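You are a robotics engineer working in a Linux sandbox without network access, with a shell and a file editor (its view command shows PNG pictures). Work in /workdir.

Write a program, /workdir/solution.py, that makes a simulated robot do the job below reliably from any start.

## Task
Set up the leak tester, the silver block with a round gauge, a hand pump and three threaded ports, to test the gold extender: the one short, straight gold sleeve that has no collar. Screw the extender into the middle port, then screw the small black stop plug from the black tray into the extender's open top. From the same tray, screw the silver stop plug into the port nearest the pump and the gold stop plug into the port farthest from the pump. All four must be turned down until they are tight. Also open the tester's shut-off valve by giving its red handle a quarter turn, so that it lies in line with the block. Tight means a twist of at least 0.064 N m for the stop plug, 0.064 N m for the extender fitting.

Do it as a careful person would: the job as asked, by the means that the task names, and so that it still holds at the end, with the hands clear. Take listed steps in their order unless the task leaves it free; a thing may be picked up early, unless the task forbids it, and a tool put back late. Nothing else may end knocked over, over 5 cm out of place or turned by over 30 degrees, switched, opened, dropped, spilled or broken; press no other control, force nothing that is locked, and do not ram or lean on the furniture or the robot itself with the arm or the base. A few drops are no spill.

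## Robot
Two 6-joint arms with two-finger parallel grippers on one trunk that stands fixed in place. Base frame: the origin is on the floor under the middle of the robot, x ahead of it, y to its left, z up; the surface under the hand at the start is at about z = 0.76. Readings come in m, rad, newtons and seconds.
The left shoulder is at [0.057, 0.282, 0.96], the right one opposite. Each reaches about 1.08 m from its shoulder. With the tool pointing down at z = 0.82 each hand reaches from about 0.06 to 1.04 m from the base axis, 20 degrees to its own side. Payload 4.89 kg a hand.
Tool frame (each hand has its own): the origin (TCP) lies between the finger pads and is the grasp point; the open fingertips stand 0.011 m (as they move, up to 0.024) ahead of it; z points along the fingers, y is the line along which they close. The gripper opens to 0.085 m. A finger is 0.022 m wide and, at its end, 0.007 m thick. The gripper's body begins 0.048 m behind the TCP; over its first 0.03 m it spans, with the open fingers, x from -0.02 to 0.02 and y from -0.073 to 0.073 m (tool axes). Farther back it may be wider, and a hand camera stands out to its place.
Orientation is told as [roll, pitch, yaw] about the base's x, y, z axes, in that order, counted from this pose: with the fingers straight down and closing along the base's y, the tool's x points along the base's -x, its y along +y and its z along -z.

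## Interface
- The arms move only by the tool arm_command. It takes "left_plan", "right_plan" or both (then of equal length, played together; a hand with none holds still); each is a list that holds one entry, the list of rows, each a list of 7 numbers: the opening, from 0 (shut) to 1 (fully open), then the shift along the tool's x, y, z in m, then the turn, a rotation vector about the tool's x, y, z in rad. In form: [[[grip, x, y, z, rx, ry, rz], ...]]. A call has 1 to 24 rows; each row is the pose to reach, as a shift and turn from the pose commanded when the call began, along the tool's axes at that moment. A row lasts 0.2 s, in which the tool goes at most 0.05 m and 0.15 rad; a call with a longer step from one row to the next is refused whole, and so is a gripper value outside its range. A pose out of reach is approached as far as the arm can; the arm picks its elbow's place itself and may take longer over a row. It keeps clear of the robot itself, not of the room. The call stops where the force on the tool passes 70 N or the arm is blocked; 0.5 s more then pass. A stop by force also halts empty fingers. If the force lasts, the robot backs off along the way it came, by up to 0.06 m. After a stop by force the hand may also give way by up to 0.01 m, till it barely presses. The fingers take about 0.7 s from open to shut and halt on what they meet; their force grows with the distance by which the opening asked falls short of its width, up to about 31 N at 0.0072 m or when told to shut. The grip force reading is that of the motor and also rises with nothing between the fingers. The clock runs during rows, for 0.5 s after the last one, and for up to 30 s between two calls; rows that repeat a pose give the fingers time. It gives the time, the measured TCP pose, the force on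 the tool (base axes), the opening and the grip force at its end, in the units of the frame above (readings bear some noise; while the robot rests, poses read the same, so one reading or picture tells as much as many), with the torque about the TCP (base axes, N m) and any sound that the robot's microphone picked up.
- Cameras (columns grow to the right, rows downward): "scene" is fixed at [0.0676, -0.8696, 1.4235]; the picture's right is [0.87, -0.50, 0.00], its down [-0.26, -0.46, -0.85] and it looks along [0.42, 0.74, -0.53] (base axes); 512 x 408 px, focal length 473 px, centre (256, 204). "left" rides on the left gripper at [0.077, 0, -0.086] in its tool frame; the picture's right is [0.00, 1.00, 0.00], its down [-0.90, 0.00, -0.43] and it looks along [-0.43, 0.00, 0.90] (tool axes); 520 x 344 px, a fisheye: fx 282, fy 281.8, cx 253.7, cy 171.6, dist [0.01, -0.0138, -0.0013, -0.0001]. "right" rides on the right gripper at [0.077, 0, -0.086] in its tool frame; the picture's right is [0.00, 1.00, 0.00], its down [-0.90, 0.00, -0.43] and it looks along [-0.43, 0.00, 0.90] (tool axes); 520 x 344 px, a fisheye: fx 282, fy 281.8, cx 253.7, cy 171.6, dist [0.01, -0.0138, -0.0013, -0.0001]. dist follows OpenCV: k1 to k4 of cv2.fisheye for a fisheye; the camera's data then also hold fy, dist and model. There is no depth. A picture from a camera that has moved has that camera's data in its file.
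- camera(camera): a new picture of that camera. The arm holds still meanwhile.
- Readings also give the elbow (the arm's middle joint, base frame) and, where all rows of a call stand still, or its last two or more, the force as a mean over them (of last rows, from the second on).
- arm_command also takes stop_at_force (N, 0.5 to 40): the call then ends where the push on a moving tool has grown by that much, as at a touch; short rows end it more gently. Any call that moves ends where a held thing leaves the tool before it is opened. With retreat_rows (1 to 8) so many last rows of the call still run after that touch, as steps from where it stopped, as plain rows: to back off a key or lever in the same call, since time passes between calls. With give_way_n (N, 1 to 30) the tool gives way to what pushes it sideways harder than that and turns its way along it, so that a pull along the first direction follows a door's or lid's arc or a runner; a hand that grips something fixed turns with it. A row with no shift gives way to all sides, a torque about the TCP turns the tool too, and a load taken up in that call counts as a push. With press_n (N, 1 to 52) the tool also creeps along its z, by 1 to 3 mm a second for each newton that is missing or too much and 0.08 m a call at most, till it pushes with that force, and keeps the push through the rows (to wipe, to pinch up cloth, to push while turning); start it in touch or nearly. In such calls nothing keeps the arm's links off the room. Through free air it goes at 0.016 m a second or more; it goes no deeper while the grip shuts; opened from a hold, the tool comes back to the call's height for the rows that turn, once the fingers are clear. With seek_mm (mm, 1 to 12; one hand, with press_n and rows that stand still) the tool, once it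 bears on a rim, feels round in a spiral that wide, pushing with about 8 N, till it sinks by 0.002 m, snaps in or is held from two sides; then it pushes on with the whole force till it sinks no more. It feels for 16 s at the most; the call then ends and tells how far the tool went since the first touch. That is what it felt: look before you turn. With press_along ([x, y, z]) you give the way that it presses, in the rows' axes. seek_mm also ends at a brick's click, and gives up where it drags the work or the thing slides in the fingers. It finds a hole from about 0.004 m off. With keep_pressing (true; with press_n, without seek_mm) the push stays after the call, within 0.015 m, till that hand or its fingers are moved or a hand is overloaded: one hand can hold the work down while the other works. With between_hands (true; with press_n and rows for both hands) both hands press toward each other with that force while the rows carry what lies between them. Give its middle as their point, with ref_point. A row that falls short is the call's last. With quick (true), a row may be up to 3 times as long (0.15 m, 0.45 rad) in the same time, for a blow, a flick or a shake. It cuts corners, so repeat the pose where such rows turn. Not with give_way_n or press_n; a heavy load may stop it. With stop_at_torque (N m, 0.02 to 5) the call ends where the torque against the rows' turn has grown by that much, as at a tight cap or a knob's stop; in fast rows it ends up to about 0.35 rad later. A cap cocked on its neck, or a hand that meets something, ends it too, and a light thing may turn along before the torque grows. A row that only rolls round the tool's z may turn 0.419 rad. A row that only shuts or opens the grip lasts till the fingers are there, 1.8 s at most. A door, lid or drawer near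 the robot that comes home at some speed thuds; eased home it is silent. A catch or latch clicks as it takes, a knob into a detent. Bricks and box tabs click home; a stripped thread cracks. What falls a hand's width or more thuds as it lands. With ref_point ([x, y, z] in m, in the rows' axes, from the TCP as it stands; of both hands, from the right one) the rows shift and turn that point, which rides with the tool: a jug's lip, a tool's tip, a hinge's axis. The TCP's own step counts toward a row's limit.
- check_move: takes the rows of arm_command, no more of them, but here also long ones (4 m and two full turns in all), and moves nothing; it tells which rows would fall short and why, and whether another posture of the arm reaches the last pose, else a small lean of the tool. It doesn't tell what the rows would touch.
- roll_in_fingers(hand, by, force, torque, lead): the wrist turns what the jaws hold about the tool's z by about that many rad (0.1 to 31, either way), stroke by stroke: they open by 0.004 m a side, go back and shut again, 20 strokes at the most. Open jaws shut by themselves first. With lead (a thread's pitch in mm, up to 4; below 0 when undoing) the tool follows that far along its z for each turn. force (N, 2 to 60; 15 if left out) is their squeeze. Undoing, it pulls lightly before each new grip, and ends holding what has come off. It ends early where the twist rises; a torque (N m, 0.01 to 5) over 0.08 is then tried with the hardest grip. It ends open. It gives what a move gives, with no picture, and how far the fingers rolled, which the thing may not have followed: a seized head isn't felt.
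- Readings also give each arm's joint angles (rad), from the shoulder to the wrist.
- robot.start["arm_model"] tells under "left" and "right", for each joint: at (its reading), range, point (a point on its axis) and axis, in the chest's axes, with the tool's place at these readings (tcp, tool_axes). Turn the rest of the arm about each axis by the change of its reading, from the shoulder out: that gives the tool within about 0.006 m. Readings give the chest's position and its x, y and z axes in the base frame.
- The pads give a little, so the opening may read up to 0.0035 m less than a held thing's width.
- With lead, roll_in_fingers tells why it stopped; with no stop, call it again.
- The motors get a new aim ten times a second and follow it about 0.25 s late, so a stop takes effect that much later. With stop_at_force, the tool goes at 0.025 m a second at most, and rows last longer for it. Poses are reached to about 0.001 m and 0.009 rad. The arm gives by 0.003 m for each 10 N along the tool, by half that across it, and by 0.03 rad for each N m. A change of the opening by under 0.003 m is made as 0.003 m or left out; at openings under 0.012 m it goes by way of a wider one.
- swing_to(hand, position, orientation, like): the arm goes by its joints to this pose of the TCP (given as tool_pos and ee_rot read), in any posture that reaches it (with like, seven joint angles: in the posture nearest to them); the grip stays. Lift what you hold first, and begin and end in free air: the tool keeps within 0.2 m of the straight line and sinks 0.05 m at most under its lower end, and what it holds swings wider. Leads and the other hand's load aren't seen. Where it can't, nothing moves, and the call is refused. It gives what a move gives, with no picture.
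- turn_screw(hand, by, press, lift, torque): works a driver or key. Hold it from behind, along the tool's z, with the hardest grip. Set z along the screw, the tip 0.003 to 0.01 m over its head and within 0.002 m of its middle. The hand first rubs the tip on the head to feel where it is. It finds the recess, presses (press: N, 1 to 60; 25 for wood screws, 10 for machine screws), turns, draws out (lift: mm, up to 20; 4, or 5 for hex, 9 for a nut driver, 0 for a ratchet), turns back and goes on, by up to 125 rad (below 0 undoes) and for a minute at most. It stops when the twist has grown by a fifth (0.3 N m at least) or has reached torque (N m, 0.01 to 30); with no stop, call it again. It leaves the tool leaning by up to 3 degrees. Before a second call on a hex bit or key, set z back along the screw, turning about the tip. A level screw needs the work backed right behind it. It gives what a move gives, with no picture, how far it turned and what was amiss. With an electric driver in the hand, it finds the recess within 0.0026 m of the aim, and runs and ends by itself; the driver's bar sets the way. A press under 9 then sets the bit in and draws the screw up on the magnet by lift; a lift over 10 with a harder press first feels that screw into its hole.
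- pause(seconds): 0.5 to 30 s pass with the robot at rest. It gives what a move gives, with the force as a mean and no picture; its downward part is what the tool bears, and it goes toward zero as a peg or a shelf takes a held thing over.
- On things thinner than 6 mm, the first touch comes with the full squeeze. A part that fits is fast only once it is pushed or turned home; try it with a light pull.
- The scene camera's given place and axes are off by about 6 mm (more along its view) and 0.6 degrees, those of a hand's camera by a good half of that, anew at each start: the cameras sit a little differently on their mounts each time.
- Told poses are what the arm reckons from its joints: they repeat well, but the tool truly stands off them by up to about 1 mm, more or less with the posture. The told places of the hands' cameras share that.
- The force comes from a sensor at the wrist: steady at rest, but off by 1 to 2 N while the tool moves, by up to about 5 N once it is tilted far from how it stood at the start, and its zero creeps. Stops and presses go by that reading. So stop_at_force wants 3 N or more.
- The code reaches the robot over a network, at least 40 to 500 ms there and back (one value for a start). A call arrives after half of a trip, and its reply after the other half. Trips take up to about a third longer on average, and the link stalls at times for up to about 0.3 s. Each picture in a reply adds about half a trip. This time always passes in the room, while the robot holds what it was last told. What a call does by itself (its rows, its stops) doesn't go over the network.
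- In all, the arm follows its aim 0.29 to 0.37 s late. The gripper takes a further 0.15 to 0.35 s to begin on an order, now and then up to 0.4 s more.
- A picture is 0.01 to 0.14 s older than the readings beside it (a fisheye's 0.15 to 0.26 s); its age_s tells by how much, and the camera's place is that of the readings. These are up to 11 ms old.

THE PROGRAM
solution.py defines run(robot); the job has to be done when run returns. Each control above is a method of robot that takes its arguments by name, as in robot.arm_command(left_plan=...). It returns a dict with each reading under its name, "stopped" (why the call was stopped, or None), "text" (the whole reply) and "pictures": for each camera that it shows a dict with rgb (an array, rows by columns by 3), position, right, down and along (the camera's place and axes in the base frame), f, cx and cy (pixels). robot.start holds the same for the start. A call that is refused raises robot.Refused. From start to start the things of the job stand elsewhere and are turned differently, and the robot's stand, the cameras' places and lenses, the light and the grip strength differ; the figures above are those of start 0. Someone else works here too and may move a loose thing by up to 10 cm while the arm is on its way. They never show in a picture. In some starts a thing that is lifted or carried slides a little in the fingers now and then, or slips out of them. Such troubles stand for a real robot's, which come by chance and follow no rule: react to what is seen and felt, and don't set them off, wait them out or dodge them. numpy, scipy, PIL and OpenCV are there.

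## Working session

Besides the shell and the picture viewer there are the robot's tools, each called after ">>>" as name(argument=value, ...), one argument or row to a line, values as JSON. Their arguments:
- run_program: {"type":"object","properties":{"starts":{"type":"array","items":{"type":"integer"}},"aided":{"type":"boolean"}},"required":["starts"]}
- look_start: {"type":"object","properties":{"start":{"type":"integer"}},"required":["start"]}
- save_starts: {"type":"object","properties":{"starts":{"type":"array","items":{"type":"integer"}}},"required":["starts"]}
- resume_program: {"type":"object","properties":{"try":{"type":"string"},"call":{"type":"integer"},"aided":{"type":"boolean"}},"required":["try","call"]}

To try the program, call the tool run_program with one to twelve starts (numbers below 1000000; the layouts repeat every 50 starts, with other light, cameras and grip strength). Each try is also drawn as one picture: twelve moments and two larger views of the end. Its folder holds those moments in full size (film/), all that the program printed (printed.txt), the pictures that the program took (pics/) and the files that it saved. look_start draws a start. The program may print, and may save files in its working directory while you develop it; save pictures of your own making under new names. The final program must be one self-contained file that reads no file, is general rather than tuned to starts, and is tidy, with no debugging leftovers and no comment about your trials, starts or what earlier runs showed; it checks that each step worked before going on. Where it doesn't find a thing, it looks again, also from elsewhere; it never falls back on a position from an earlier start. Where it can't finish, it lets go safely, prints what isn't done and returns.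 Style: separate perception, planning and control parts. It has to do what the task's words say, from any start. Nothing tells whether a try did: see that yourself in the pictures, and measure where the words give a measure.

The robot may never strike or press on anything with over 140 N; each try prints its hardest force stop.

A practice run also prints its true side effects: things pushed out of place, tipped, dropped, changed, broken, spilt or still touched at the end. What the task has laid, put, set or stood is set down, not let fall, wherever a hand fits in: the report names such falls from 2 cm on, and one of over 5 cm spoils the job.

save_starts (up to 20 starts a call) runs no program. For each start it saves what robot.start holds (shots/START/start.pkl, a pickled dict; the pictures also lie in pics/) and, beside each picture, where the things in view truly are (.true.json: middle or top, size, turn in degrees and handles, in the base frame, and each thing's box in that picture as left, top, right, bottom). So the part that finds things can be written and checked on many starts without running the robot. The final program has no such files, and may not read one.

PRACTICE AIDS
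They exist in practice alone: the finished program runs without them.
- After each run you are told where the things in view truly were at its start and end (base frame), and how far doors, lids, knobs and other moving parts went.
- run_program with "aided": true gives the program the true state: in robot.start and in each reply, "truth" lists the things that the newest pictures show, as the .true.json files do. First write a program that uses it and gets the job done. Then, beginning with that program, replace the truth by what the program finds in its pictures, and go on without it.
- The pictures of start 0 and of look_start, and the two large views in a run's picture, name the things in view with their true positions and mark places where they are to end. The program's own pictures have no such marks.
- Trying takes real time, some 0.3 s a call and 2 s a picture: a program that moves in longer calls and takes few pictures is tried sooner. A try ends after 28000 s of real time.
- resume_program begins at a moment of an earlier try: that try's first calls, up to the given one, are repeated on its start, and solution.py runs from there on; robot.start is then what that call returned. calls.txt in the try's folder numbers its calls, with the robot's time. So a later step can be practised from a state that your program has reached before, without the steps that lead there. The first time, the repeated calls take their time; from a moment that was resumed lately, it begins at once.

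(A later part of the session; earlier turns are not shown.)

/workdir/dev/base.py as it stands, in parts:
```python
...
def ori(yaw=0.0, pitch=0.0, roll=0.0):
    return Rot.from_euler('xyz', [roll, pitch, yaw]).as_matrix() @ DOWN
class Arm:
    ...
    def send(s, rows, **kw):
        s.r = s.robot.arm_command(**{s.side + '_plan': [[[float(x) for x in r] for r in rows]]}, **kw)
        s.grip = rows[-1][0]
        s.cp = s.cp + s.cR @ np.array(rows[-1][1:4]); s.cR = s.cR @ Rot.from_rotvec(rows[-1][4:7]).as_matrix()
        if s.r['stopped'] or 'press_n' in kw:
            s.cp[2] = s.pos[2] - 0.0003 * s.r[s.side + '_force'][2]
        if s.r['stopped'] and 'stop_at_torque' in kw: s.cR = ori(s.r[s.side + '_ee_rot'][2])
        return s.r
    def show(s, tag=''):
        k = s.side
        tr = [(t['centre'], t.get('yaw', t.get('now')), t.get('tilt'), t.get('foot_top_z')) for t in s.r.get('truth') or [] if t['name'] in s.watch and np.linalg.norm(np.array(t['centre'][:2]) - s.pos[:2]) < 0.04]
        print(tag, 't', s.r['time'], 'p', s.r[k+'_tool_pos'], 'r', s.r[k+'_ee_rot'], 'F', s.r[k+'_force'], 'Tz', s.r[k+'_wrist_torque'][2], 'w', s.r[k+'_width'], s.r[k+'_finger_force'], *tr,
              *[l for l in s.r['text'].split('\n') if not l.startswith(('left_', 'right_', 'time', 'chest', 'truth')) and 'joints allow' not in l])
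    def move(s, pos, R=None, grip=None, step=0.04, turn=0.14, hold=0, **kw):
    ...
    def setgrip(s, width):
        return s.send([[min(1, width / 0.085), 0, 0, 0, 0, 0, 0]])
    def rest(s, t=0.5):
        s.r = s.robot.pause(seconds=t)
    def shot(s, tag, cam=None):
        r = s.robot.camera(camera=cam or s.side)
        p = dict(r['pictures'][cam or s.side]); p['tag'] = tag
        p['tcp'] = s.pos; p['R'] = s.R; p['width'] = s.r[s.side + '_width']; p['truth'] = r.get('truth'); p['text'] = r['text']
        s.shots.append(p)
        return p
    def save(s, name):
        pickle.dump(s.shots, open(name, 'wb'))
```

>>> resume_program(
  try="006_start1",
  call=52,
  aided=true,
)

```text
start 1: the program ran to its end; ended at 379 s after 159 calls; force stops 0; side effects: none; picture: runs/007_start1/film.png
truly, at the start (base frame, m): second test port middle [0.545, 0.155, 0.796], turned -90.0 degrees; extender fitting middle [0.523, -0.272, 0.77], turned 70.0 degrees; first test port middle [0.545, 0.201, 0.796], turned -90.0 degrees; third test port middle [0.545, 0.109, 0.796], turned -90.0 degrees; shut-off valve middle [0.583, 0.235, 0.809], turned to 90.0 degrees (shut 0.0, open 90.0); air pump plunger middle [0.583, 0.273, 0.92], slid to -0.0 (shut 0.0, open 0.05); elbow fitting swivel middle [0.566, -0.154, 0.769], turned to -0.0 degrees (shut 0.0, open 360.0); elbow fitting swivel middle [0.566, -0.174, 0.769], turned to -0.0 degrees (shut 0.0, open 360.0); elbow fitting middle [0.581, -0.156, 0.769], turned -90.0 degrees; elbow fitting middle [0.581, -0.175, 0.769], turned -90.0 degrees; elbow fitting swivel middle [0.568, -0.194, 0.769], turned to -0.0 degrees (shut 0.0, open 360.0); poly bag middle [0.569, -0.118, 0.77], turned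 -90.0 degrees; elbow fitting middle [0.583, -0.195, 0.769], turned -88.0 degrees; elbow fitting swivel middle [0.604, -0.152, 0.769], turned to -0.0 degrees (shut 0.0, open 360.0); elbow fitting swivel middle [0.604, -0.171, 0.769], turned to 0.0 degrees (shut 0.0, open 360.0); elbow fitting middle [0.619, -0.152, 0.77], turned -45.0 degrees
truly, at the end (base frame, m): second test port middle [0.545, 0.155, 0.796], turned -90.0 degrees; extender fitting middle [0.545, 0.155, 0.807], turned 76.0 degrees; first test port middle [0.545, 0.201, 0.796], turned -90.0 degrees; third test port middle [0.545, 0.109, 0.796], turned -90.0 degrees; shut-off valve middle [0.583, 0.235, 0.809], turned to 90.0 degrees (shut 0.0, open 90.0); pressure needle middle [0.578, 0.171, 0.834], turned to -0.0 degrees (shut 0.0, open 265.0); vent button middle [0.59, 0.107, 0.792], slid to -0.0 (shut 0.0, open 0.003); air pump plunger middle [0.583, 0.273, 0.92], slid to -0.0 (shut 0.0, open 0.05); stop plug middle [0.395, 0.09, 0.769], turned -9.0 degrees; plug tray middle [0.4, 0.05, 0.767], turned -90.0 degrees; stop plug middle [0.379, 0.07, 0.769], turned -72.0 degrees; stop plug middle [0.397, 0.011, 0.769], turned -37.0 degrees; funnel middle [0.705, 0.295, 0.822], turned -90.0 degrees; weighing tray middle [0.783, 0.131, 0.768], turned -92.0 degrees; poly bag middle [0.58, -0.068, 0.769], turned -90.0 degrees; poly bag middle [0.633, -0.073, 0.772], turned -90.0 degrees
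truly, parts that move: shut-off valve turns from 0 (shut) to 90 (open) degrees: 90 at the start, 90 to 90 on the way, 90 at the end; air pump plunger slides from 0 (shut) to 50 (open) mm: -0 at the start, -0 to -0 on the way, -0 at the end; elbow fitting swivel turns from 0 (shut) to 360 (open) degrees: -0 at the start, -0 to -0 on the way, -0 at the end; elbow fitting swivel turns from 0 (shut) to 360 (open) degrees: -0 at the start, -0 to -0 on the way, -0 at the end; elbow fitting swivel turns from 0 (shut) to 360 (open) degrees: -0 at the start, -0 to -0 on the way, -0 at the end; elbow fitting swivel turns from 0 (shut) to 360 (open) degrees: -0 at the start, -0 to -0 on the way, -0 at the end; elbow fitting swivel turns from 0 (shut) to 360 (open) degrees: 0 at the start, 0 to 0 on the way, 0 at the end; offset fitting swivel turns from 0 (shut) to 360 (open) degrees: 0 at the start, 0 to 0 on the way, 0 at the end
.1551, 0.8305] r [0.0, 0.003, 0.312] F [0.4, -0.1, -0.2] Tz -0.11 w 0.0168 34.9 ([0.545, 0.155, 0.807], 75.0, 0, [0.797, 0.816]) stopped in row 3 (left hand): the torque grew by the amount asked; the commanded pose is now the measured one
   rest t 336.2 p [0.5445, 0.1551, 0.8305] r [0.0, 0.003, 0.318] F [0.5, -0.3, 0.0] Tz -0.07 w 0.0168 35.0 ([0.545, 0.155, 0.807], 76.0, 0, [0.797, 0.816])
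turn 29 t 343.3 p [0.5443, 0.155, 0.8298] r [0.0, 0.004, 0.246] F [0.2, -0.1, 0.1] Tz -0.11 w 0.0164 34.8 ([0.545, 0.155, 0.807], 74.0, 0, [0.797, 0.816]) stopped in row 3 (left hand): the torque grew by the amount asked; the commanded pose is now the measured one
   rest t 344.7 p [0.5443, 0.155, 0.8298] r [0.0, 0.003, 0.258] F [0.6, 0.0, -0.1] Tz -0.09 w 0.0164 34.9 ([0.545, 0.155, 0.807], 75.0, 0, [0.797, 0.816])
turn 30 t 351.1 p [0.5443, 0.155, 0.8299] r [0.0, 0.003, 0.261] F [0.4, 0.4, 0.1] Tz -0.11 w 0.0164 34.5 ([0.545, 0.155, 0.807], 75.0, 0, [0.797, 0.816]) stopped in row 3 (left hand): the torque grew by the amount asked; the commanded pose is now the measured one
   rest t 352.5 p [0.5443, 0.155, 0.8299] r [0.0, 0.004, 0.274] F [0.5, -0.1, 0.1] Tz -0.06 w 0.0164 34.0 ([0.545, 0.155, 0.807], 76.0, 0, [0.797, 0.816])
turn 31 t 358.2 p [0.5442, 0.155, 0.8299] r [0.0, 0.003, 0.297] F [0.1, 0.2, 0.1] Tz -0.11 w 0.0168 34.6 ([0.545, 0.155, 0.807], 76.0, 0, [0.797, 0.816]) stopped in row 3 (left hand): the torque grew by the amount asked; the commanded pose is now the measured one
   rest t 359.6 p [0.5442, 0.155, 0.8299] r [-0.002, 0.003, 0.305] F [0.2, 0.2, 0.3] Tz -0.07 w 0.0168 34.6 ([0.545, 0.155, 0.807], 76.0, 0, [0.797, 0.816])
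turn 32 t 365.8 p [0.5442, 0.155, 0.8299] r [-0.002, 0.005, 0.303] F [0.3, 0.2, 0.1] Tz -0.12 w 0.0168 34.7 ([0.545, 0.155, 0.807], 75.0, 0, [0.797, 0.816]) stopped in row 3 (left hand): the torque grew by the amount asked; the commanded pose is now the measured one
   rest t 367.1 p [0.5441, 0.155, 0.8299] r [-0.002, 0.003, 0.309] F [0.2, 0.2, 0.0] Tz -0.08 w 0.0168 34.7 ([0.545, 0.155, 0.807], 76.0, 0, [0.797, 0.816])
turn 33 t 373.8 p [0.5441, 0.155, 0.83] r [-0.002, 0.003, 0.305] F [0.4, -0.3, 0.2] Tz -0.1 w 0.0168 34.7 ([0.545, 0.155, 0.807], 75.0, 0, [0.797, 0.816]) stopped in row 3 (left hand): the torque grew by the amount asked; the commanded pose is now the measured one
   rest t 375.1 p [0.5441, 0.155, 0.83] r [-0.002, 0.004, 0.312] F [0.2, -0.4, 0.3] Tz -0.09 w 0.0168 34.9 ([0.545, 0.155, 0.807], 76.0, 0, [0.797, 0.816])
```

```bash
cd /workdir && head -3 runs/007_start1/printed.txt | cut -c1-500; sed -n '4,40p' runs/007_start1/printed.txt | cut -c1-190 | sed -n '1,2p;15,34p'
```

```text
ready t 95.9 p [0.5444, 0.1551, 0.8344] r [-0.002, 0.0, 0.007] F [0.6, 0.2, -0.6] Tz -0.01 w 0.0208 0.0 ([0.545, 0.155, 0.809], 106.0, 0, [0.8, 0.819])
roll t 101.9 p [0.5445, 0.1553, 0.8345] r [-0.002, 0.0, -0.297] F [1.2, 0.0, -0.5] Tz -0.03 w 0.026 0.1 ([0.545, 0.155, 0.809], 89.0, 0, [0.799, 0.819]) fingers rolled: 0.297 strokes: 1
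roll t 107.9 p [0.5451, 0.155, 0.8344] r [-0.002, -0.002, -0.394] F [0.4, 0.1, -0.6] Tz -0.01 w 0.0256 0.0 ([0.545, 0.155, 0.809], 83.0, 0, [0.799, 0.819]) fingers rolled: 0.105 strokes: 1
turn 0 t 114.1 p [0.5449, 0.155, 0.8342] r [-0.002, 0.003, -0.36] F [0.4, -0.2, 0.0] Tz 0.0 w 0.0168 34.7 ([0.545, 0.155, 0.809], 42.0, 0, [0.799, 0.819])
turn 1 t 122.4 p [0.5448, 0.1551, 0.8341] r [-0.002, 0.005, -0.361] F [0.7, 0.2, -0.2] Tz 0.0 w 0.0172 34.9 ([0.545, 0.155, 0.809], 1.0, 0, [0.799, 0.819])
turn 14 t 227.3 p [0.5445, 0.1552, 0.8316] r [-0.002, 0.002, -0.36] F [0.6, 0.3, 0.0] Tz 0.01 w 0.0168 34.8 ([0.545, 0.155, 0.807], -174.0, 0, [0.797, 0.817])
turn 15 t 235.3 p [0.5445, 0.1552, 0.8315] r [0.0, 0.002, -0.363] F [0.5, 0.0, -0.2] Tz 0.02 w 0.0172 35.2 ([0.545, 0.155, 0.807], 144.0, 0, [0.797, 0.817])
turn 16 t 243.3 p [0.5451, 0.1552, 0.8313] r [0.0, 0.002, -0.363] F [0.4, -0.1, -0.2] Tz 0.02 w 0.0168 34.4 ([0.545, 0.155, 0.807], 103.0, 0, [0.797, 0.816])
turn 17 t 251.5 p [0.545, 0.1552, 0.8305] r [0.002, 0.002, -0.232] F [0.7, 0.1, -0.3] Tz -0.14 w 0.0168 34.6 ([0.545, 0.155, 0.807], 76.0, 0, [0.797, 0.816]) stopped in row 6 (left hand): th
   rest t 252.9 p [0.545, 0.1552, 0.8305] r [0.002, 0.002, -0.227] F [0.7, -0.2, -0.3] Tz -0.05 w 0.0168 34.6 ([0.545, 0.155, 0.807], 76.0, 0, [0.797, 0.816])
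turn 18 t 259.6 p [0.5449, 0.1553, 0.8317] r [0.002, 0.002, 0.333] F [0.4, -0.4, -0.1] Tz -0.11 w 0.0168 34.8 ([0.545, 0.155, 0.807], 76.0, 0, [0.797, 0.816]) stopped in row 2 (left hand): t
   rest t 261.1 p [0.5449, 0.1553, 0.8317] r [0.004, 0.002, 0.342] F [0.4, -0.7, -0.1] Tz -0.13 w 0.0168 34.9 ([0.545, 0.155, 0.807], 76.0, 0, [0.797, 0.816])
turn 19 t 267.0 p [0.5449, 0.1553, 0.8319] r [0.002, 0.004, 0.297] F [0.4, 0.2, 0.6] Tz -0.1 w 0.0168 35.4 ([0.545, 0.155, 0.807], 76.0, 0, [0.797, 0.816]) stopped in row 3 (left hand): the 
   rest t 268.4 p [0.5449, 0.1553, 0.8319] r [0.002, 0.003, 0.312] F [0.2, 0.0, 0.1] Tz -0.03 w 0.0168 34.9 ([0.545, 0.155, 0.807], 77.0, 0, [0.797, 0.816])
turn 20 t 274.2 p [0.5448, 0.1552, 0.8321] r [0.002, 0.003, 0.239] F [0.1, -0.3, 0.2] Tz -0.11 w 0.0168 35.2 ([0.545, 0.155, 0.807], 73.0, 0, [0.797, 0.816]) stopped in row 3 (left hand): th
   rest t 275.6 p [0.5449, 0.1552, 0.8321] r [0.002, 0.003, 0.253] F [0.2, 0.1, 0.0] Tz -0.07 w 0.0168 34.9 ([0.545, 0.155, 0.807], 73.0, 0, [0.797, 0.816])
turn 21 t 281.5 p [0.5448, 0.1549, 0.8311] r [0.002, 0.003, 0.323] F [0.7, 0.1, 0.0] Tz -0.1 w 0.0168 34.7 ([0.545, 0.155, 0.807], 75.0, 0, [0.797, 0.816]) stopped in row 3 (left hand): the 
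   rest t 282.9 p [0.5448, 0.1549, 0.8311] r [0.002, 0.004, 0.325] F [0.5, 0.2, -0.1] Tz 0.0 w 0.0168 34.1 ([0.545, 0.155, 0.807], 75.0, 0, [0.797, 0.816])
turn 22 t 289.0 p [0.5447, 0.1549, 0.831] r [0.002, 0.003, 0.269] F [0.5, -0.2, 0.0] Tz -0.11 w 0.0164 35.2 ([0.545, 0.155, 0.807], 75.0, 0, [0.797, 0.816]) stopped in row 3 (left hand): the
   rest t 290.4 p [0.5447, 0.1549, 0.831] r [0.002, 0.006, 0.276] F [0.5, -0.3, -0.3] Tz -0.01 w 0.0164 34.8 ([0.545, 0.155, 0.807], 75.0, 0, [0.797, 0.816])
turn 23 t 296.4 p [0.5447, 0.1549, 0.831] r [0.002, 0.003, 0.316] F [0.7, -0.1, 0.2] Tz -0.13 w 0.0168 35.4 ([0.545, 0.155, 0.807], 75.0, 0, [0.797, 0.816]) stopped in row 3 (left hand): the
   rest t 297.8 p [0.5447, 0.1549, 0.831] r [0.001, 0.003, 0.321] F [0.4, 0.1, 0.1] Tz -0.07 w 0.0168 34.4 ([0.545, 0.155, 0.807], 76.0, 0, [0.797, 0.816])
turn 24 t 303.8 p [0.5447, 0.1549, 0.8309] r [0.0, 0.003, 0.298] F [0.6, 0.0, -0.3] Tz -0.11 w 0.0168 35.1 ([0.545, 0.155, 0.807], 76.0, 0, [0.797, 0.816]) stopped in row 3 (left hand): the 
   rest t 305.2 p [0.5447, 0.1549, 0.8309] r [0.0, 0.004, 0.311] F [0.9, 0.0, -0.1] Tz -0.02 w 0.0168 34.5 ([0.545, 0.155, 0.807], 77.0, 0, [0.797, 0.816])
turn 25 t 311.1 p [0.5447, 0.1549, 0.8309] r [0.0, 0.003, 0.274] F [0.7, 0.5, -0.4] Tz -0.1 w 0.0164 34.8 ([0.545, 0.155, 0.807], 76.0, 0, [0.797, 0.816]) stopped in row 3 (left hand): the t
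```

```bash
cd /workdir
cat > dev/e6.py <<'EOF'
def run(robot):
    P = np.array([0.545, 0.155, 0])
    a = Arm(robot, 'left')
    a.setgrip(0.021)
    z = 0.8345
    a.move(P + [0, 0, z], ori(0.4)); a.show('ready')
    o, c = 0.021 / 0.085, 0.0125 / 0.085
    for k in range(4):
        rows = []
        for i in range(4 if k < 3 else 3):
            d = i * 0.8 * 0.000213; e = d + 0.8 * 0.000213
            rows += [[c, 0, 0, 0, 0, 0, 0], [c, 0, 0, 0, 0, 0, 0.4], [c, 0, 0, 0, 0, 0, 0.8], [o, 0, 0, 0, 0, 0, 0.8], [o, 0, 0, 0, 0, 0, 0.4], [o, 0, 0, 0, 0, 0, 0]]
        a.send(rows, stop_at_torque=0.06); a.show('strokes')
    a.setgrip(0)
    a.send([[0, 0, 0, 0, 0, 0, 0.4], [0, 0, 0, 0, 0, 0, 0.8]], stop_at_torque=0.06); a.show('one')
    a.setgrip(0.021)
    a.move(P + [0, 0, 0.8325], ori(0.4)); a.setgrip(0); a.show('ready')
    for k in range(20):
        a.send([[0, 0, 0, 0, 0, 0, 0.02], [0, 0, 0, 0, 0, 0, 0.04]]); a.show('step')
    a.setgrip(0.021); a.show('open')
    a.move(P + [0, 0, 0.8325], ori(0.2))
    a.r = robot.roll_in_fingers(hand='left', by=0.4, lead=1.337, torque=0.12); a.show('roll')
    a.cp = a.pos; a.cR = ori(a.r['left_ee_rot'][2]); a.setgrip(0.021)
    for z in (0.8325, 0.840):
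        for sg in (1, -1):
            a.move(P + [0, 0, z], ori(0.3 * sg))
            a.move(P + [0, 0, z], ori(1.0 * sg), turn=0.03, stop_at_torque=0.05); a.show('gauge')
    a.move(P + [0, 0, z], ori(0))
    a.move(P + [0, 0, 0.9], ori(0)); a.show()
    a.shot('end')
    a.rest()
    a.save('shots.pkl')
EOF
cat dev/base.py dev/e6.py > solution.py
```

```text
(no output)
```

>>> resume_program(
  try="006_start1",
  call=52,
  aided=true,
)

```text
start 1: the program ran to its end; ended at 234 s after 47 calls; force stops 0; side effects: none; picture: runs/008_start1/film.png
truly, at the start (base frame, m): second test port middle [0.545, 0.155, 0.796], turned -90.0 degrees; extender fitting middle [0.523, -0.272, 0.77], turned 70.0 degrees; first test port middle [0.545, 0.201, 0.796], turned -90.0 degrees; third test port middle [0.545, 0.109, 0.796], turned -90.0 degrees; shut-off valve middle [0.583, 0.235, 0.809], turned to 90.0 degrees (shut 0.0, open 90.0); air pump plunger middle [0.583, 0.273, 0.92], slid to -0.0 (shut 0.0, open 0.05); elbow fitting swivel middle [0.566, -0.154, 0.769], turned to -0.0 degrees (shut 0.0, open 360.0); elbow fitting swivel middle [0.566, -0.174, 0.769], turned to -0.0 degrees (shut 0.0, open 360.0); elbow fitting middle [0.581, -0.156, 0.769], turned -90.0 degrees; elbow fitting middle [0.581, -0.175, 0.769], turned -90.0 degrees; elbow fitting swivel middle [0.568, -0.194, 0.769], turned to -0.0 degrees (shut 0.0, open 360.0); poly bag middle [0.569, -0.118, 0.77], turned -90.0 degrees; elbow fitting middle [0.583, -0.195, 0.769], turned -88.0 degrees; elbow fitting swivel middle [0.604, -0.152, 0.769], turned to -0.0 degrees (shut 0.0, open 360.0); elbow fitting swivel middle [0.604, -0.171, 0.769], turned to 0.0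 degrees (shut 0.0, open 360.0); elbow fitting middle [0.619, -0.152, 0.77], turned -45.0 degrees
truly, at the end (base frame, m): second test port middle [0.545, 0.155, 0.796], turned -90.0 degrees; extender fitting middle [0.545, 0.155, 0.807], turned 72.0 degrees; first test port middle [0.545, 0.201, 0.796], turned -90.0 degrees; third test port middle [0.545, 0.109, 0.796], turned -90.0 degrees; shut-off valve middle [0.583, 0.235, 0.809], turned to 90.0 degrees (shut 0.0, open 90.0); pressure needle middle [0.578, 0.171, 0.834], turned to -0.0 degrees (shut 0.0, open 265.0); air pump plunger middle [0.583, 0.273, 0.92], slid to -0.0 (shut 0.0, open 0.05); vent button middle [0.59, 0.107, 0.792], slid to -0.0 (shut 0.0, open 0.003); stop plug middle [0.395, 0.09, 0.769], turned -9.0 degrees; plug tray middle [0.4, 0.05, 0.767], turned -90.0 degrees; stop plug middle [0.379, 0.07, 0.769], turned -72.0 degrees; stop plug middle [0.397, 0.011, 0.769], turned -37.0 degrees; funnel middle [0.705, 0.295, 0.822], turned -90.0 degrees; poly bag middle [0.58, -0.068, 0.769], turned -90.0 degrees; weighing tray middle [0.783, 0.131, 0.768], turned -92.0 degrees; poly bag middle [0.633, -0.073, 0.772], turned -90.0 degrees
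truly, parts that move: shut-off valve turns from 0 (shut) to 90 (open) degrees: 90 at the start, 90 to 90 on the way, 90 at the end; air pump plunger slides from 0 (shut) to 50 (open) mm: -0 at the start, -0 to -0 on the way, -0 at the end; elbow fitting swivel turns from 0 (shut) to 360 (open) degrees: -0 at the start, -0 to -0 on the way, -0 at the end; elbow fitting swivel turns from 0 (shut) to 360 (open) degrees: -0 at the start, -0 to -0 on the way, -0 at the end; elbow fitting swivel turns from 0 (shut) to 360 (open) degrees: -0 at the start, -0 to -0 on the way, -0 at the end; elbow fitting swivel turns from 0 (shut) to 360 (open) degrees: -0 at the start, -0 to -0 on the way, -0 at the end; elbow fitting swivel turns from 0 (shut) to 360 (open) degrees: 0 at the start, 0 to 0 on the way, 0 at the end; pressure needle turns from 0 (shut) to 265 (open) degrees: -0 at the start, -0 to -0 on the way, -0 at the end
545, 0.155, 0.807], 96.0, 0, [0.797, 0.816])
step t 164.3 p [0.5447, 0.1552, 0.8321] r [0.0, 0.003, -0.155] F [0.5, 0.2, 0.0] Tz 0.05 w 0.0172 34.6 ([0.545, 0.155, 0.807], 94.0, 0, [0.797, 0.816])
step t 165.8 p [0.5447, 0.1552, 0.8321] r [0.0, 0.004, -0.192] F [0.6, 0.0, -0.3] Tz 0.05 w 0.0172 35.1 ([0.545, 0.155, 0.807], 92.0, 0, [0.797, 0.816])
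step t 167.2 p [0.5447, 0.1552, 0.8321] r [0.0, 0.003, -0.232] F [0.3, 0.1, 0.0] Tz 0.03 w 0.0172 34.9 ([0.545, 0.155, 0.807], 89.0, 0, [0.797, 0.816])
step t 168.7 p [0.5447, 0.1552, 0.8321] r [0.0, 0.003, -0.27] F [0.5, 0.4, 0.0] Tz 0.05 w 0.0172 34.5 ([0.545, 0.155, 0.807], 87.0, 0, [0.797, 0.816])
step t 170.1 p [0.5447, 0.1552, 0.8321] r [0.0, 0.004, -0.316] F [0.4, -0.2, 0.2] Tz 0.06 w 0.0172 34.9 ([0.545, 0.155, 0.807], 85.0, 0, [0.797, 0.816])
step t 171.6 p [0.5446, 0.1552, 0.8321] r [0.0, 0.002, -0.353] F [0.7, -0.1, 0.1] Tz 0.05 w 0.0172 35.0 ([0.545, 0.155, 0.807], 83.0, 0, [0.797, 0.816])
step t 173.1 p [0.5446, 0.1552, 0.8321] r [0.0, 0.001, -0.391] F [0.5, 0.0, 0.2] Tz 0.06 w 0.0172 35.1 ([0.545, 0.155, 0.807], 81.0, 0, [0.797, 0.816])
open t 174.7 p [0.5446, 0.1552, 0.832] r [0.0, 0.002, -0.393] F [0.6, 0.1, 0.1] Tz 0.01 w 0.0208 0.0 ([0.545, 0.155, 0.807], 81.0, 0, [0.797, 0.816])
roll t 190.2 p [0.5443, 0.1552, 0.8323] r [0.001, -0.002, -0.063] F [0.6, 0.2, -0.1] Tz -0.01 w 0.026 0.1 ([0.545, 0.155, 0.807], 72.0, 0, [0.797, 0.816]) fingers rolled: 0.105 strokes: 2 stopped: the twist at the wrist rose to the torque asked for
gauge t 201.3 p [0.5449, 0.1543, 0.8324] r [0.004, -0.002, 0.995] F [-0.6, -0.4, -0.4] Tz -0.01 w 0.0208 0.1 ([0.545, 0.155, 0.807], 72.0, 0, [0.797, 0.816]) stopped in row 24 (left hand): the torque grew by the amount asked; the commanded pose is now the measured one
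gauge t 209.4 p [0.5444, 0.1546, 0.8329] r [0.004, 0.004, -0.855] F [0.3, 0.0, -0.1] Tz 0.0 w 0.0212 0.2 ([0.545, 0.155, 0.807], 72.0, 0, [0.797, 0.816]) stopped in row 21 (left hand): the torque grew by the amount asked; the commanded pose is now the measured one
gauge t 218.2 p [0.544, 0.1545, 0.8395] r [0.007, -0.004, 1.002] F [0.5, -0.4, -0.3] Tz -0.01 w 0.0212 0.1 ([0.545, 0.155, 0.807], 72.0, 0, [0.797, 0.816])
gauge t 227.5 p [0.5441, 0.1543, 0.8393] r [0.005, 0.0, -0.998] F [0.6, 0.3, -0.1] Tz -0.01 w 0.0212 0.2 ([0.545, 0.155, 0.807], 72.0, 0, [0.797, 0.816])
 t 231.6 p [0.544, 0.1543, 0.8998] r [0.009, 0.0, -0.004] F [0.4, -0.2, 0.0] Tz 0.0 w 0.0212 0.1 ([0.545, 0.155, 0.807], 72.0, 0, [0.797, 0.816])
```

```bash
cd /workdir && head -20 runs/008_start1/printed.txt | cut -c1-220; tail -2 runs/008_start1/calls.txt
```

```text
ready t 95.5 p [0.5444, 0.1552, 0.8343] r [0.0, 0.0, 0.403] F [0.4, 0.0, -0.4] Tz -0.01 w 0.0208 0.0 ([0.545, 0.155, 0.809], 106.0, 0, [0.8, 0.819])
strokes t 106.2 p [0.5447, 0.1552, 0.8341] r [0.002, 0.002, 0.407] F [0.7, 0.0, -0.5] Tz 0.01 w 0.0216 0.0 ([0.545, 0.155, 0.809], -71.0, 0, [0.799, 0.818])
strokes t 116.8 p [0.5446, 0.1551, 0.8344] r [0.003, 0.0, 0.405] F [0.6, 0.0, -0.3] Tz 0.01 w 0.0216 0.1 ([0.545, 0.155, 0.808], 115.0, 0, [0.798, 0.818])
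strokes t 127.1 p [0.5449, 0.1552, 0.834] r [0.0, 0.003, 0.401] F [0.9, -0.4, 0.0] Tz 0.0 w 0.0212 0.1 ([0.545, 0.155, 0.807], -59.0, 0, [0.798, 0.817])
strokes t 135.0 p [0.5446, 0.1552, 0.8342] r [0.0, 0.003, 0.401] F [0.5, -0.1, -0.2] Tz -0.01 w 0.0212 0.0 ([0.545, 0.155, 0.807], 171.0, 0, [0.797, 0.817])
one t 138.2 p [0.5446, 0.1553, 0.8341] r [-0.002, 0.003, -0.395] F [0.8, 0.3, 0.1] Tz 0.01 w 0.0168 34.8 ([0.545, 0.155, 0.807], 126.0, 0, [0.797, 0.817])
ready t 143.8 p [0.5447, 0.1552, 0.8322] r [0.002, 0.004, 0.405] F [0.4, 0.3, -0.3] Tz -0.02 w 0.0172 34.4 ([0.545, 0.155, 0.807], 126.0, 0, [0.797, 0.817])
step t 145.3 p [0.5447, 0.1552, 0.8322] r [0.002, 0.003, 0.365] F [0.8, -0.1, -0.3] Tz -0.01 w 0.0172 34.9 ([0.545, 0.155, 0.807], 123.0, 0, [0.797, 0.817])
step t 146.7 p [0.5447, 0.1552, 0.8322] r [0.002, 0.004, 0.323] F [0.8, 0.0, -0.4] Tz -0.01 w 0.0172 34.4 ([0.545, 0.155, 0.807], 121.0, 0, [0.797, 0.816])
step t 148.2 p [0.5447, 0.1552, 0.8322] r [0.0, 0.004, 0.285] F [0.7, 0.2, -0.3] Tz 0.01 w 0.0172 34.5 ([0.545, 0.155, 0.807], 119.0, 0, [0.797, 0.816])
step t 149.6 p [0.5447, 0.1552, 0.8322] r [0.0, 0.003, 0.243] F [0.8, 0.6, 0.1] Tz 0.02 w 0.0172 35.0 ([0.545, 0.155, 0.807], 116.0, 0, [0.797, 0.816])
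step t 151.1 p [0.5447, 0.1552, 0.8322] r [0.0, 0.003, 0.204] F [0.4, 0.3, -0.3] Tz 0.01 w 0.0172 35.0 ([0.545, 0.155, 0.807], 114.0, 0, [0.797, 0.816])
step t 152.5 p [0.5447, 0.1552, 0.8322] r [0.0, 0.003, 0.164] F [0.4, 0.1, 0.1] Tz 0.04 w 0.0172 34.6 ([0.545, 0.155, 0.807], 112.0, 0, [0.797, 0.816])
step t 154.0 p [0.5447, 0.1552, 0.8322] r [0.0, 0.004, 0.122] F [0.9, -0.2, 0.1] Tz 0.02 w 0.0172 34.3 ([0.545, 0.155, 0.807], 110.0, 0, [0.797, 0.816])
step t 155.4 p [0.5447, 0.1552, 0.8322] r [0.0, 0.003, 0.087] F [0.8, 0.2, -0.1] Tz 0.01 w 0.0172 34.6 ([0.545, 0.155, 0.807], 108.0, 0, [0.797, 0.816])
step t 156.9 p [0.5447, 0.1552, 0.8322] r [0.0, 0.003, 0.045] F [0.4, 0.2, 0.4] Tz 0.01 w 0.0172 35.3 ([0.545, 0.155, 0.807], 105.0, 0, [0.797, 0.816])
step t 158.4 p [0.5447, 0.1552, 0.8322] r [0.0, 0.003, 0.005] F [0.5, -0.1, 0.3] Tz 0.0 w 0.0172 34.8 ([0.545, 0.155, 0.807], 103.0, 0, [0.797, 0.816])
step t 159.8 p [0.5447, 0.1552, 0.8321] r [0.0, 0.004, -0.038] F [0.7, 0.3, -0.1] Tz 0.0 w 0.0172 34.8 ([0.545, 0.155, 0.807], 100.0, 0, [0.797, 0.816])
step t 161.3 p [0.5447, 0.1552, 0.8321] r [0.0, 0.003, -0.077] F [1.1, 0.1, -0.3] Tz 0.02 w 0.0172 34.9 ([0.545, 0.155, 0.807], 98.0, 0, [0.797, 0.816])
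step t 162.8 p [0.5447, 0.1552, 0.8321] r [0.0, 0.003, -0.117] F [0.7, 0.1, 0.0] Tz 0.03 w 0.0172 34.7 ([0.545, 0.155, 0.807], 96.0, 0, [0.797, 0.816])
98 231.9 s camera
99 233.5 s pause
```

```bash
cd /workdir
cat > dev/e7.py <<'EOF'
def run(robot):
    P = np.array([0.545, 0.155, 0])
    a = Arm(robot, 'left'); a.watch = ['stop plug']
    G = P + [-0.148, -0.144, 0]; H = P + [0, -0.046, 0]
    a.move(G + [0, 0, 0.9], ori(0), 0.026 / 0.085)
    a.move(G + [0, 0, 0.82], hold=1); a.shot('above')
    a.move(G + [0, 0, 0.7935], step=0.01, hold=1); a.show('down')
    a.setgrip(0); a.show('shut'); a.shot('held0')
    a.move(G + [0, 0, 0.88]); a.show('lift'); a.shot('held1')
    a.move(H + [0, 0, 0.88], ori(0.4)); a.move(H + [0, 0, 0.85], hold=1); a.shot('over')
    for off in (0.004, 0.003, 0.0025, 0.002, 0.0015, 0.001, 0):
        a.move(H + [-off, 0, 0.836], ori(0.4), hold=1)
        a.move(H + [-off, 0, 0.826], step=0.0007, stop_at_force=4); a.show('touch %.4f' % off)
        a.send([[0, 0, 0, 0, 0, 0, 0]] * 4, press_n=4); a.show('press')
        a.send([[0, 0, 0, 0, 0, 0, 0.1 * i] for i in range(1, 9)], press_n=4); a.show('turn')
        a.shot('o%d' % (off * 10000))
        a.send([[0, 0, 0, -0.003, 0, 0, 0]] * 3); a.show('pull')
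        if a.r['left_force'][2] < -2.5: break
    a.send([[0, 0, 0, 0.0018, 0, 0, 0]] * 3); a.show('relax')
    a.setgrip(0.021); a.show('open')
    a.cp = a.pos
    a.move(H + [0, 0, 0.8295], ori(0.4)); a.show('ready')
    o, c = 0.021 / 0.085, 0.0125 / 0.085
    for k in range(5):
        rows = []
        for i in range(4):
            d = i * 0.765 * 0.000213; e = d + 0.765 * 0.000213
            rows += [[c, 0, 0, d, 0, 0, 0], [c, 0, 0, d, 0, 0, 0.4], [c, 0, 0, d, 0, 0, 0.8], [o, 0, 0, d, 0, 0, 0.8], [o, 0, 0, d, 0, 0, 0.4], [o, 0, 0, e, 0, 0, 0]]
        try: a.send(rows)
        except robot.Refused as ex:
            print(ex)
            for r in rows: r[3] = 0
            a.send(rows); a.move(a.cp - [0, 0, e])
        a.show('strokes')
    for k in range(5):
        a.setgrip(0)
        for i in range(8):
            a.send([[0, 0, 0, 0, 0, 0, 0.05], [0, 0, 0, 0, 0, 0, 0.1]]); 
            if k > 1: a.show('step')
        a.setgrip(0.021); a.show('open'); a.move(a.cp, ori(0.4), turn=0.4)
    a.shot('end')
    a.move(a.cp + [0, 0, 0.07], ori(0))
    a.rest()
    a.save('shots.pkl')
EOF
cat dev/base.py dev/e7.py > solution.py
```

```text
(no output)
```

>>> resume_program(
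  try="008_start1",
  call=99,
  aided=true,
)

```text
start 1: the program ran to its end; ended at 429 s after 95 calls; force stops 0; side effects: none; picture: runs/009_start1/film.png
truly, at the start (base frame, m): second test port middle [0.545, 0.155, 0.796], turned -90.0 degrees; extender fitting middle [0.523, -0.272, 0.77], turned 70.0 degrees; first test port middle [0.545, 0.201, 0.796], turned -90.0 degrees; third test port middle [0.545, 0.109, 0.796], turned -90.0 degrees; shut-off valve middle [0.583, 0.235, 0.809], turned to 90.0 degrees (shut 0.0, open 90.0); air pump plunger middle [0.583, 0.273, 0.92], slid to -0.0 (shut 0.0, open 0.05); elbow fitting swivel middle [0.566, -0.154, 0.769], turned to -0.0 degrees (shut 0.0, open 360.0); elbow fitting swivel middle [0.566, -0.174, 0.769], turned to -0.0 degrees (shut 0.0, open 360.0); elbow fitting middle [0.581, -0.156, 0.769], turned -90.0 degrees; elbow fitting middle [0.581, -0.175, 0.769], turned -90.0 degrees; elbow fitting swivel middle [0.568, -0.194, 0.769], turned to -0.0 degrees (shut 0.0, open 360.0); poly bag middle [0.569, -0.118, 0.77], turned -90.0 degrees; elbow fitting middle [0.583, -0.195, 0.769], turned -88.0 degrees; elbow fitting swivel middle [0.604, -0.152, 0.769], turned to -0.0 degrees (shut 0.0, open 360.0); elbow fitting swivel middle [0.604, -0.171, 0.769], turned to 0.0 degrees (shut 0.0, open 360.0); elbow fitting middle [0.619, -0.152, 0.77], turned -45.0 degrees
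truly, at the end (base frame, m): second test port middle [0.545, 0.155, 0.796], turned -90.0 degrees; extender fitting middle [0.545, 0.155, 0.807], turned 72.0 degrees; first test port middle [0.545, 0.201, 0.796], turned -90.0 degrees; third test port middle [0.545, 0.109, 0.796], turned -90.0 degrees; shut-off valve middle [0.583, 0.235, 0.809], turned to 90.0 degrees (shut 0.0, open 90.0); stop plug middle [0.545, 0.109, 0.802], turned -16.0 degrees; vent button middle [0.59, 0.107, 0.792], slid to -0.0 (shut 0.0, open 0.003); air pump plunger middle [0.583, 0.273, 0.92], slid to -0.0 (shut 0.0, open 0.05); stop plug middle [0.395, 0.09, 0.769], turned -9.0 degrees; plug tray middle [0.4, 0.05, 0.767], turned -90.0 degrees; stop plug middle [0.379, 0.07, 0.769], turned -72.0 degrees; poly bag middle [0.58, -0.068, 0.769], turned -90.0 degrees; poly bag middle [0.633, -0.073, 0.772], turned -90.0 degrees; poly bag middle [0.569, -0.118, 0.77], turned -90.0 degrees; poly bag middle [0.619, -0.114, 0.772], turned -91.0 degrees; funnel middle [0.705, 0.295, 0.822], turned -90.0 degrees
truly, parts that move: shut-off valve turns from 0 (shut) to 90 (open) degrees: 90 at the start, 90 to 90 on the way, 90 at the end; air pump plunger slides from 0 (shut) to 50 (open) mm: -0 at the start, -0 to -0 on the way, -0 at the end; elbow fitting swivel turns from 0 (shut) to 360 (open) degrees: -0 at the start, -0 to -0 on the way, -0 at the end; elbow fitting swivel turns from 0 (shut) to 360 (open) degrees: -0 at the start, -0 to -0 on the way, -0 at the end; elbow fitting swivel turns from 0 (shut) to 360 (open) degrees: -0 at the start, -0 to -0 on the way, -0 at the end; elbow fitting swivel turns from 0 (shut) to 360 (open) degrees: -0 at the start, -0 to -0 on the way, -0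 at the end; elbow fitting swivel turns from 0 (shut) to 360 (open) degrees: 0 at the start, 0 to 0 on the way, 0 at the end; pressure needle turns from 0 (shut) to 265 (open) degrees: -0 at the start, -0 to -0 on the way, -0 at the end
4.5 ([0.545, 0.109, 0.802], 22.0, 0, [0.797, 0.807])
step t 397.6 p [0.5437, 0.109, 0.8251] r [0.002, -0.002, 0.099] F [0.6, 0.0, 0.1] Tz 0.02 w 0.018 34.6 ([0.545, 0.109, 0.802], 16.0, 0, [0.797, 0.807])
step t 399.1 p [0.5437, 0.1091, 0.8251] r [0.0, -0.002, 0.0] F [0.6, -0.1, 0.0] Tz 0.03 w 0.018 34.7 ([0.545, 0.109, 0.802], 11.0, 0, [0.797, 0.807])
step t 400.7 p [0.5437, 0.1092, 0.8251] r [0.0, -0.002, -0.098] F [0.2, -0.2, -0.1] Tz 0.06 w 0.018 34.1 ([0.545, 0.109, 0.802], 5.0, 0, [0.797, 0.807])
step t 402.1 p [0.5437, 0.1093, 0.825] r [0.002, -0.002, -0.197] F [0.4, 0.2, 0.1] Tz 0.09 w 0.018 35.1 ([0.545, 0.109, 0.802], -1.0, 0, [0.797, 0.807])
step t 403.6 p [0.5437, 0.1094, 0.825] r [0.0, -0.002, -0.297] F [0.2, -0.1, -0.5] Tz 0.1 w 0.018 35.3 ([0.545, 0.109, 0.802], -6.0, 0, [0.797, 0.807])
step t 405.1 p [0.5438, 0.1095, 0.825] r [0.003, 0.0, -0.395] F [0.4, 0.0, -0.1] Tz 0.12 w 0.018 34.2 ([0.545, 0.109, 0.802], -12.0, 0, [0.797, 0.807])
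open t 406.9 p [0.5438, 0.1095, 0.825] r [0.003, 0.0, -0.396] F [-0.1, 0.0, -0.5] Tz -0.01 w 0.0212 0.0 ([0.545, 0.109, 0.802], -12.0, 0, [0.797, 0.807])
step t 411.8 p [0.544, 0.109, 0.8251] r [0.002, -0.002, 0.306] F [0.5, -0.5, 0.4] Tz 0.11 w 0.0176 35.1 ([0.545, 0.109, 0.802], -16.0, 0, [0.797, 0.807])
step t 413.2 p [0.544, 0.1091, 0.8251] r [0.0, -0.002, 0.211] F [0.4, -0.1, 0.5] Tz 0.26 w 0.0176 34.8 ([0.545, 0.109, 0.802], -17.0, 0, [0.797, 0.807])
step t 414.7 p [0.544, 0.1092, 0.8251] r [0.002, -0.001, 0.111] F [0.4, -0.1, -0.1] Tz 0.25 w 0.0176 34.8 ([0.545, 0.109, 0.802], -17.0, 0, [0.797, 0.807])
step t 416.1 p [0.544, 0.1092, 0.8251] r [0.002, -0.002, 0.011] F [0.6, 0.0, -0.3] Tz 0.19 w 0.018 35.4 ([0.545, 0.109, 0.802], -17.0, 0, [0.797, 0.807])
step t 417.6 p [0.5439, 0.1093, 0.8251] r [0.0, -0.002, -0.096] F [0.1, 0.2, 0.1] Tz 0.12 w 0.018 34.5 ([0.545, 0.109, 0.802], -17.0, 0, [0.797, 0.807])
step t 419.1 p [0.5439, 0.1094, 0.8251] r [0.0, -0.002, -0.194] F [0.4, -0.3, 0.0] Tz 0.05 w 0.0176 35.2 ([0.545, 0.109, 0.802], -17.0, 0, [0.797, 0.807])
step t 420.5 p [0.544, 0.1093, 0.8251] r [0.005, 0.0, -0.291] F [0.2, 0.0, 0.1] Tz 0.22 w 0.0172 35.3 ([0.545, 0.109, 0.802], -17.0, 0, [0.797, 0.807])
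step t 421.9 p [0.5439, 0.1094, 0.8251] r [0.004, 0.0, -0.388] F [0.7, 0.1, 0.4] Tz 0.26 w 0.0176 34.4 ([0.545, 0.109, 0.802], -17.0, 0, [0.797, 0.807])
open t 424.1 p [0.5439, 0.1094, 0.8251] r [0.003, 0.0, -0.396] F [0.6, 0.0, 0.2] Tz 0.0 w 0.0212 0.1 ([0.545, 0.109, 0.802], -16.0, 0, [0.797, 0.807])
```

```bash
cd /workdir && head -n -17 runs/009_start1/printed.txt | cut -c1-170; tail -2 runs/009_start1/calls.txt
```

```text
down t 240.0 p [0.3972, 0.0119, 0.7926] r [0.009, 0.0, 0.005] F [0.5, 0.0, 0.1] Tz 0.01 w 0.026 0.0 ([0.397, 0.011, 0.769], -37.0, 0, [0.764, 0.775])
shut t 242.0 p [0.3972, 0.0119, 0.7927] r [0.009, 0.0, 0.005] F [0.4, -0.3, 0.0] Tz 0.01 w 0.0176 34.8 ([0.397, 0.012, 0.769], -37.0, 0, [0.764, 0.775])
lift t 244.3 p [0.3976, 0.0114, 0.8794] r [0.009, 0.0, 0.005] F [0.6, -0.1, -0.8] Tz -0.02 w 0.0176 34.7 ([0.397, 0.011, 0.856], -37.0, 0, [0.851, 0.861])
touch 0.0040 t 253.6 p [0.5413, 0.1097, 0.8296] r [0.005, 0.0, 0.4] F [0.6, -0.2, 0.5] Tz 0.0 w 0.0176 34.9 ([0.541, 0.109, 0.806], -14.0, 1, [0.801, 0.812]) stopped in r
press t 255.5 p [0.5414, 0.1097, 0.8296] r [0.005, 0.0, 0.4] F [-0.2, 0.3, 4.9] Tz 0.01 w 0.0176 34.8 ([0.541, 0.109, 0.806], -14.0, 0, [0.801, 0.812])
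turn t 258.1 p [0.5416, 0.1094, 0.8296] r [0.002, -0.002, -0.396] F [-0.2, -0.8, 4.3] Tz 0.02 w 0.0176 34.9 ([0.541, 0.109, 0.806], -59.0, 1, [0.801, 0.812])
pull t 260.4 p [0.5418, 0.1096, 0.8307] r [0.003, -0.002, -0.398] F [0.5, 0.0, -0.2] Tz 0.0 w 0.0176 35.0 ([0.541, 0.11, 0.807], -59.0, 1, [0.802, 0.813])
touch 0.0030 t 266.4 p [0.5422, 0.1097, 0.8298] r [0.005, -0.002, 0.398] F [0.7, -0.4, 0.4] Tz 0.01 w 0.0176 34.6 ([0.542, 0.109, 0.806], -14.0, 0, [0.801, 0.812]) stoppe
press t 268.2 p [0.5423, 0.1097, 0.8298] r [0.007, -0.002, 0.398] F [0.0, 0.0, 4.7] Tz 0.01 w 0.0176 34.2 ([0.542, 0.109, 0.806], -14.0, 0, [0.801, 0.812])
turn t 271.0 p [0.5422, 0.1094, 0.8298] r [0.004, -0.003, -0.395] F [-0.9, -0.5, 4.7] Tz 0.02 w 0.0176 34.5 ([0.542, 0.109, 0.806], -59.0, 1, [0.801, 0.812])
pull t 273.2 p [0.5421, 0.1093, 0.8311] r [0.004, -0.003, -0.396] F [0.1, 0.0, -0.4] Tz 0.01 w 0.0176 34.7 ([0.542, 0.109, 0.808], -59.0, 0, [0.802, 0.813])
touch 0.0025 t 279.2 p [0.5428, 0.1097, 0.8297] r [0.005, -0.003, 0.4] F [0.8, -0.4, 0.3] Tz 0.0 w 0.0176 35.1 ([0.542, 0.109, 0.806], -14.0, 0, [0.801, 0.812]) stopped i
press t 281.1 p [0.5429, 0.1096, 0.8297] r [0.005, -0.003, 0.4] F [-0.2, -0.2, 4.7] Tz 0.0 w 0.0176 34.5 ([0.542, 0.109, 0.806], -14.0, 0, [0.801, 0.812])
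turn t 283.7 p [0.5442, 0.1093, 0.8296] r [0.0, -0.005, -0.396] F [5.3, 0.3, 3.4] Tz 0.02 w 0.0176 35.0 ([0.545, 0.109, 0.806], -56.0, 0, [0.801, 0.811])
pull t 286.1 p [0.5442, 0.1093, 0.8296] r [0.0, -0.005, -0.398] F [7.6, -0.4, -4.0] Tz 0.0 w 0.0176 34.5 ([0.545, 0.109, 0.806], -56.0, 0, [0.801, 0.811])
relax t 287.8 p [0.5441, 0.1093, 0.8296] r [0.003, -0.007, -0.398] F [5.9, -0.1, 1.2] Tz 0.01 w 0.0176 34.9 ([0.545, 0.109, 0.806], -56.0, 0, [0.801, 0.811])
open t 289.7 p [0.5441, 0.1094, 0.8296] r [0.002, -0.007, -0.398] F [0.2, 0.1, -0.1] Tz 0.01 w 0.0212 0.1 ([0.545, 0.109, 0.806], -56.0, 0, [0.801, 0.811])
ready t 291.9 p [0.5442, 0.1094, 0.8288] r [0.002, 0.0, 0.4] F [0.2, 0.0, -0.3] Tz 0.01 w 0.0212 0.1 ([0.545, 0.109, 0.806], -56.0, 0, [0.801, 0.811])
strokes t 301.9 p [0.544, 0.1092, 0.828] r [0.005, 0.0, 0.398] F [0.1, 0.1, 0.0] Tz -0.02 w 0.0204 0.1 ([0.545, 0.109, 0.805], 133.0, 0, [0.8, 0.811])
strokes t 311.9 p [0.5441, 0.1093, 0.8273] r [0.005, -0.001, 0.398] F [0.4, -0.5, -0.3] Tz 0.01 w 0.0208 0.0 ([0.545, 0.109, 0.805], -40.0, 0, [0.799, 0.81])
strokes t 322.0 p [0.544, 0.1093, 0.8263] r [0.004, 0.0, 0.401] F [0.5, -0.2, 0.0] Tz 0.0 w 0.0204 0.1 ([0.545, 0.109, 0.804], 151.0, 0, [0.799, 0.809])
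strokes t 331.6 p [0.544, 0.1093, 0.8262] r [0.005, -0.003, 0.401] F [0.4, -0.2, -0.1] Tz 0.0 w 0.0204 0.0 ([0.545, 0.109, 0.803], -17.0, 0, [0.798, 0.809])
strokes t 341.9 p [0.5439, 0.1091, 0.8253] r [0.005, -0.003, 0.401] F [0.7, 0.0, -0.1] Tz 0.0 w 0.0204 0.1 ([0.545, 0.109, 0.803], 169.0, 0, [0.797, 0.808])
open t 356.9 p [0.544, 0.1093, 0.8252] r [0.005, 0.002, -0.4] F [0.3, -0.1, 0.1] Tz 0.0 w 0.0212 0.1 ([0.545, 0.109, 0.803], 123.0, 0, [0.797, 0.808])
open t 373.3 p [0.5441, 0.1093, 0.8252] r [0.004, -0.002, -0.403] F [0.3, 0.0, -0.2] Tz 0.0 w 0.0212 0.0 ([0.545, 0.109, 0.802], 77.0, 0, [0.797, 0.808])
step t 378.1 p [0.5442, 0.109, 0.8252] r [0.002, -0.006, 0.298] F [3.7, -1.5, 0.1] Tz 0.03 w 0.0176 34.4 ([0.545, 0.109, 0.802], 72.0, 0, [0.797, 0.808])
step t 379.6 p [0.5442, 0.109, 0.8252] r [0.001, -0.005, 0.199] F [3.3, -1.1, 0.0] Tz 0.02 w 0.0176 35.0 ([0.545, 0.109, 0.802], 66.0, 0, [0.797, 0.808])
step t 381.1 p [0.5442, 0.1091, 0.8252] r [0.002, -0.004, 0.101] F [3.3, -1.3, 0.2] Tz 0.02 w 0.0176 34.6 ([0.545, 0.109, 0.802], 61.0, 0, [0.797, 0.808])
step t 382.5 p [0.5442, 0.109, 0.8252] r [0.007, -0.005, 0.001] F [3.7, -1.6, -0.1] Tz -0.01 w 0.0176 35.0 ([0.545, 0.109, 0.802], 55.0, 0, [0.797, 0.808])
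step t 384.0 p [0.5442, 0.109, 0.8252] r [0.01, -0.003, -0.096] F [3.3, -1.8, 0.0] Tz 0.02 w 0.0176 35.0 ([0.545, 0.109, 0.802], 50.0, 0, [0.797, 0.808])
step t 385.5 p [0.5442, 0.1091, 0.8252] r [0.009, -0.004, -0.197] F [3.4, -2.0, 0.0] Tz 0.0 w 0.0176 34.7 ([0.545, 0.109, 0.802], 45.0, 0, [0.797, 0.808])
step t 387.0 p [0.5441, 0.1091, 0.8251] r [0.009, -0.003, -0.297] F [3.6, -1.4, 0.1] Tz 0.0 w 0.0176 35.3 ([0.545, 0.109, 0.802], 39.0, 0, [0.797, 0.808])
step t 388.4 p [0.5441, 0.1092, 0.8251] r [0.009, -0.004, -0.396] F [3.4, -1.0, 0.1] Tz 0.02 w 0.0176 34.8 ([0.545, 0.109, 0.802], 34.0, 0, [0.797, 0.807])
open t 390.1 p [0.5433, 0.1092, 0.825] r [0.005, 0.005, -0.396] F [0.4, -0.1, 0.2] Tz 0.01 w 0.0212 0.1 ([0.545, 0.109, 0.802], 34.0, 0, [0.797, 0.807])
step t 394.7 p [0.5437, 0.1088, 0.8251] r [0.003, -0.004, 0.3] F [0.2, 0.0, 0.6] Tz 0.03 w 0.018 35.0 ([0.545, 0.109, 0.802], 28.0, 0, [0.797, 0.807])
193 427.8 s arm_command
194 429.1 s pause
```

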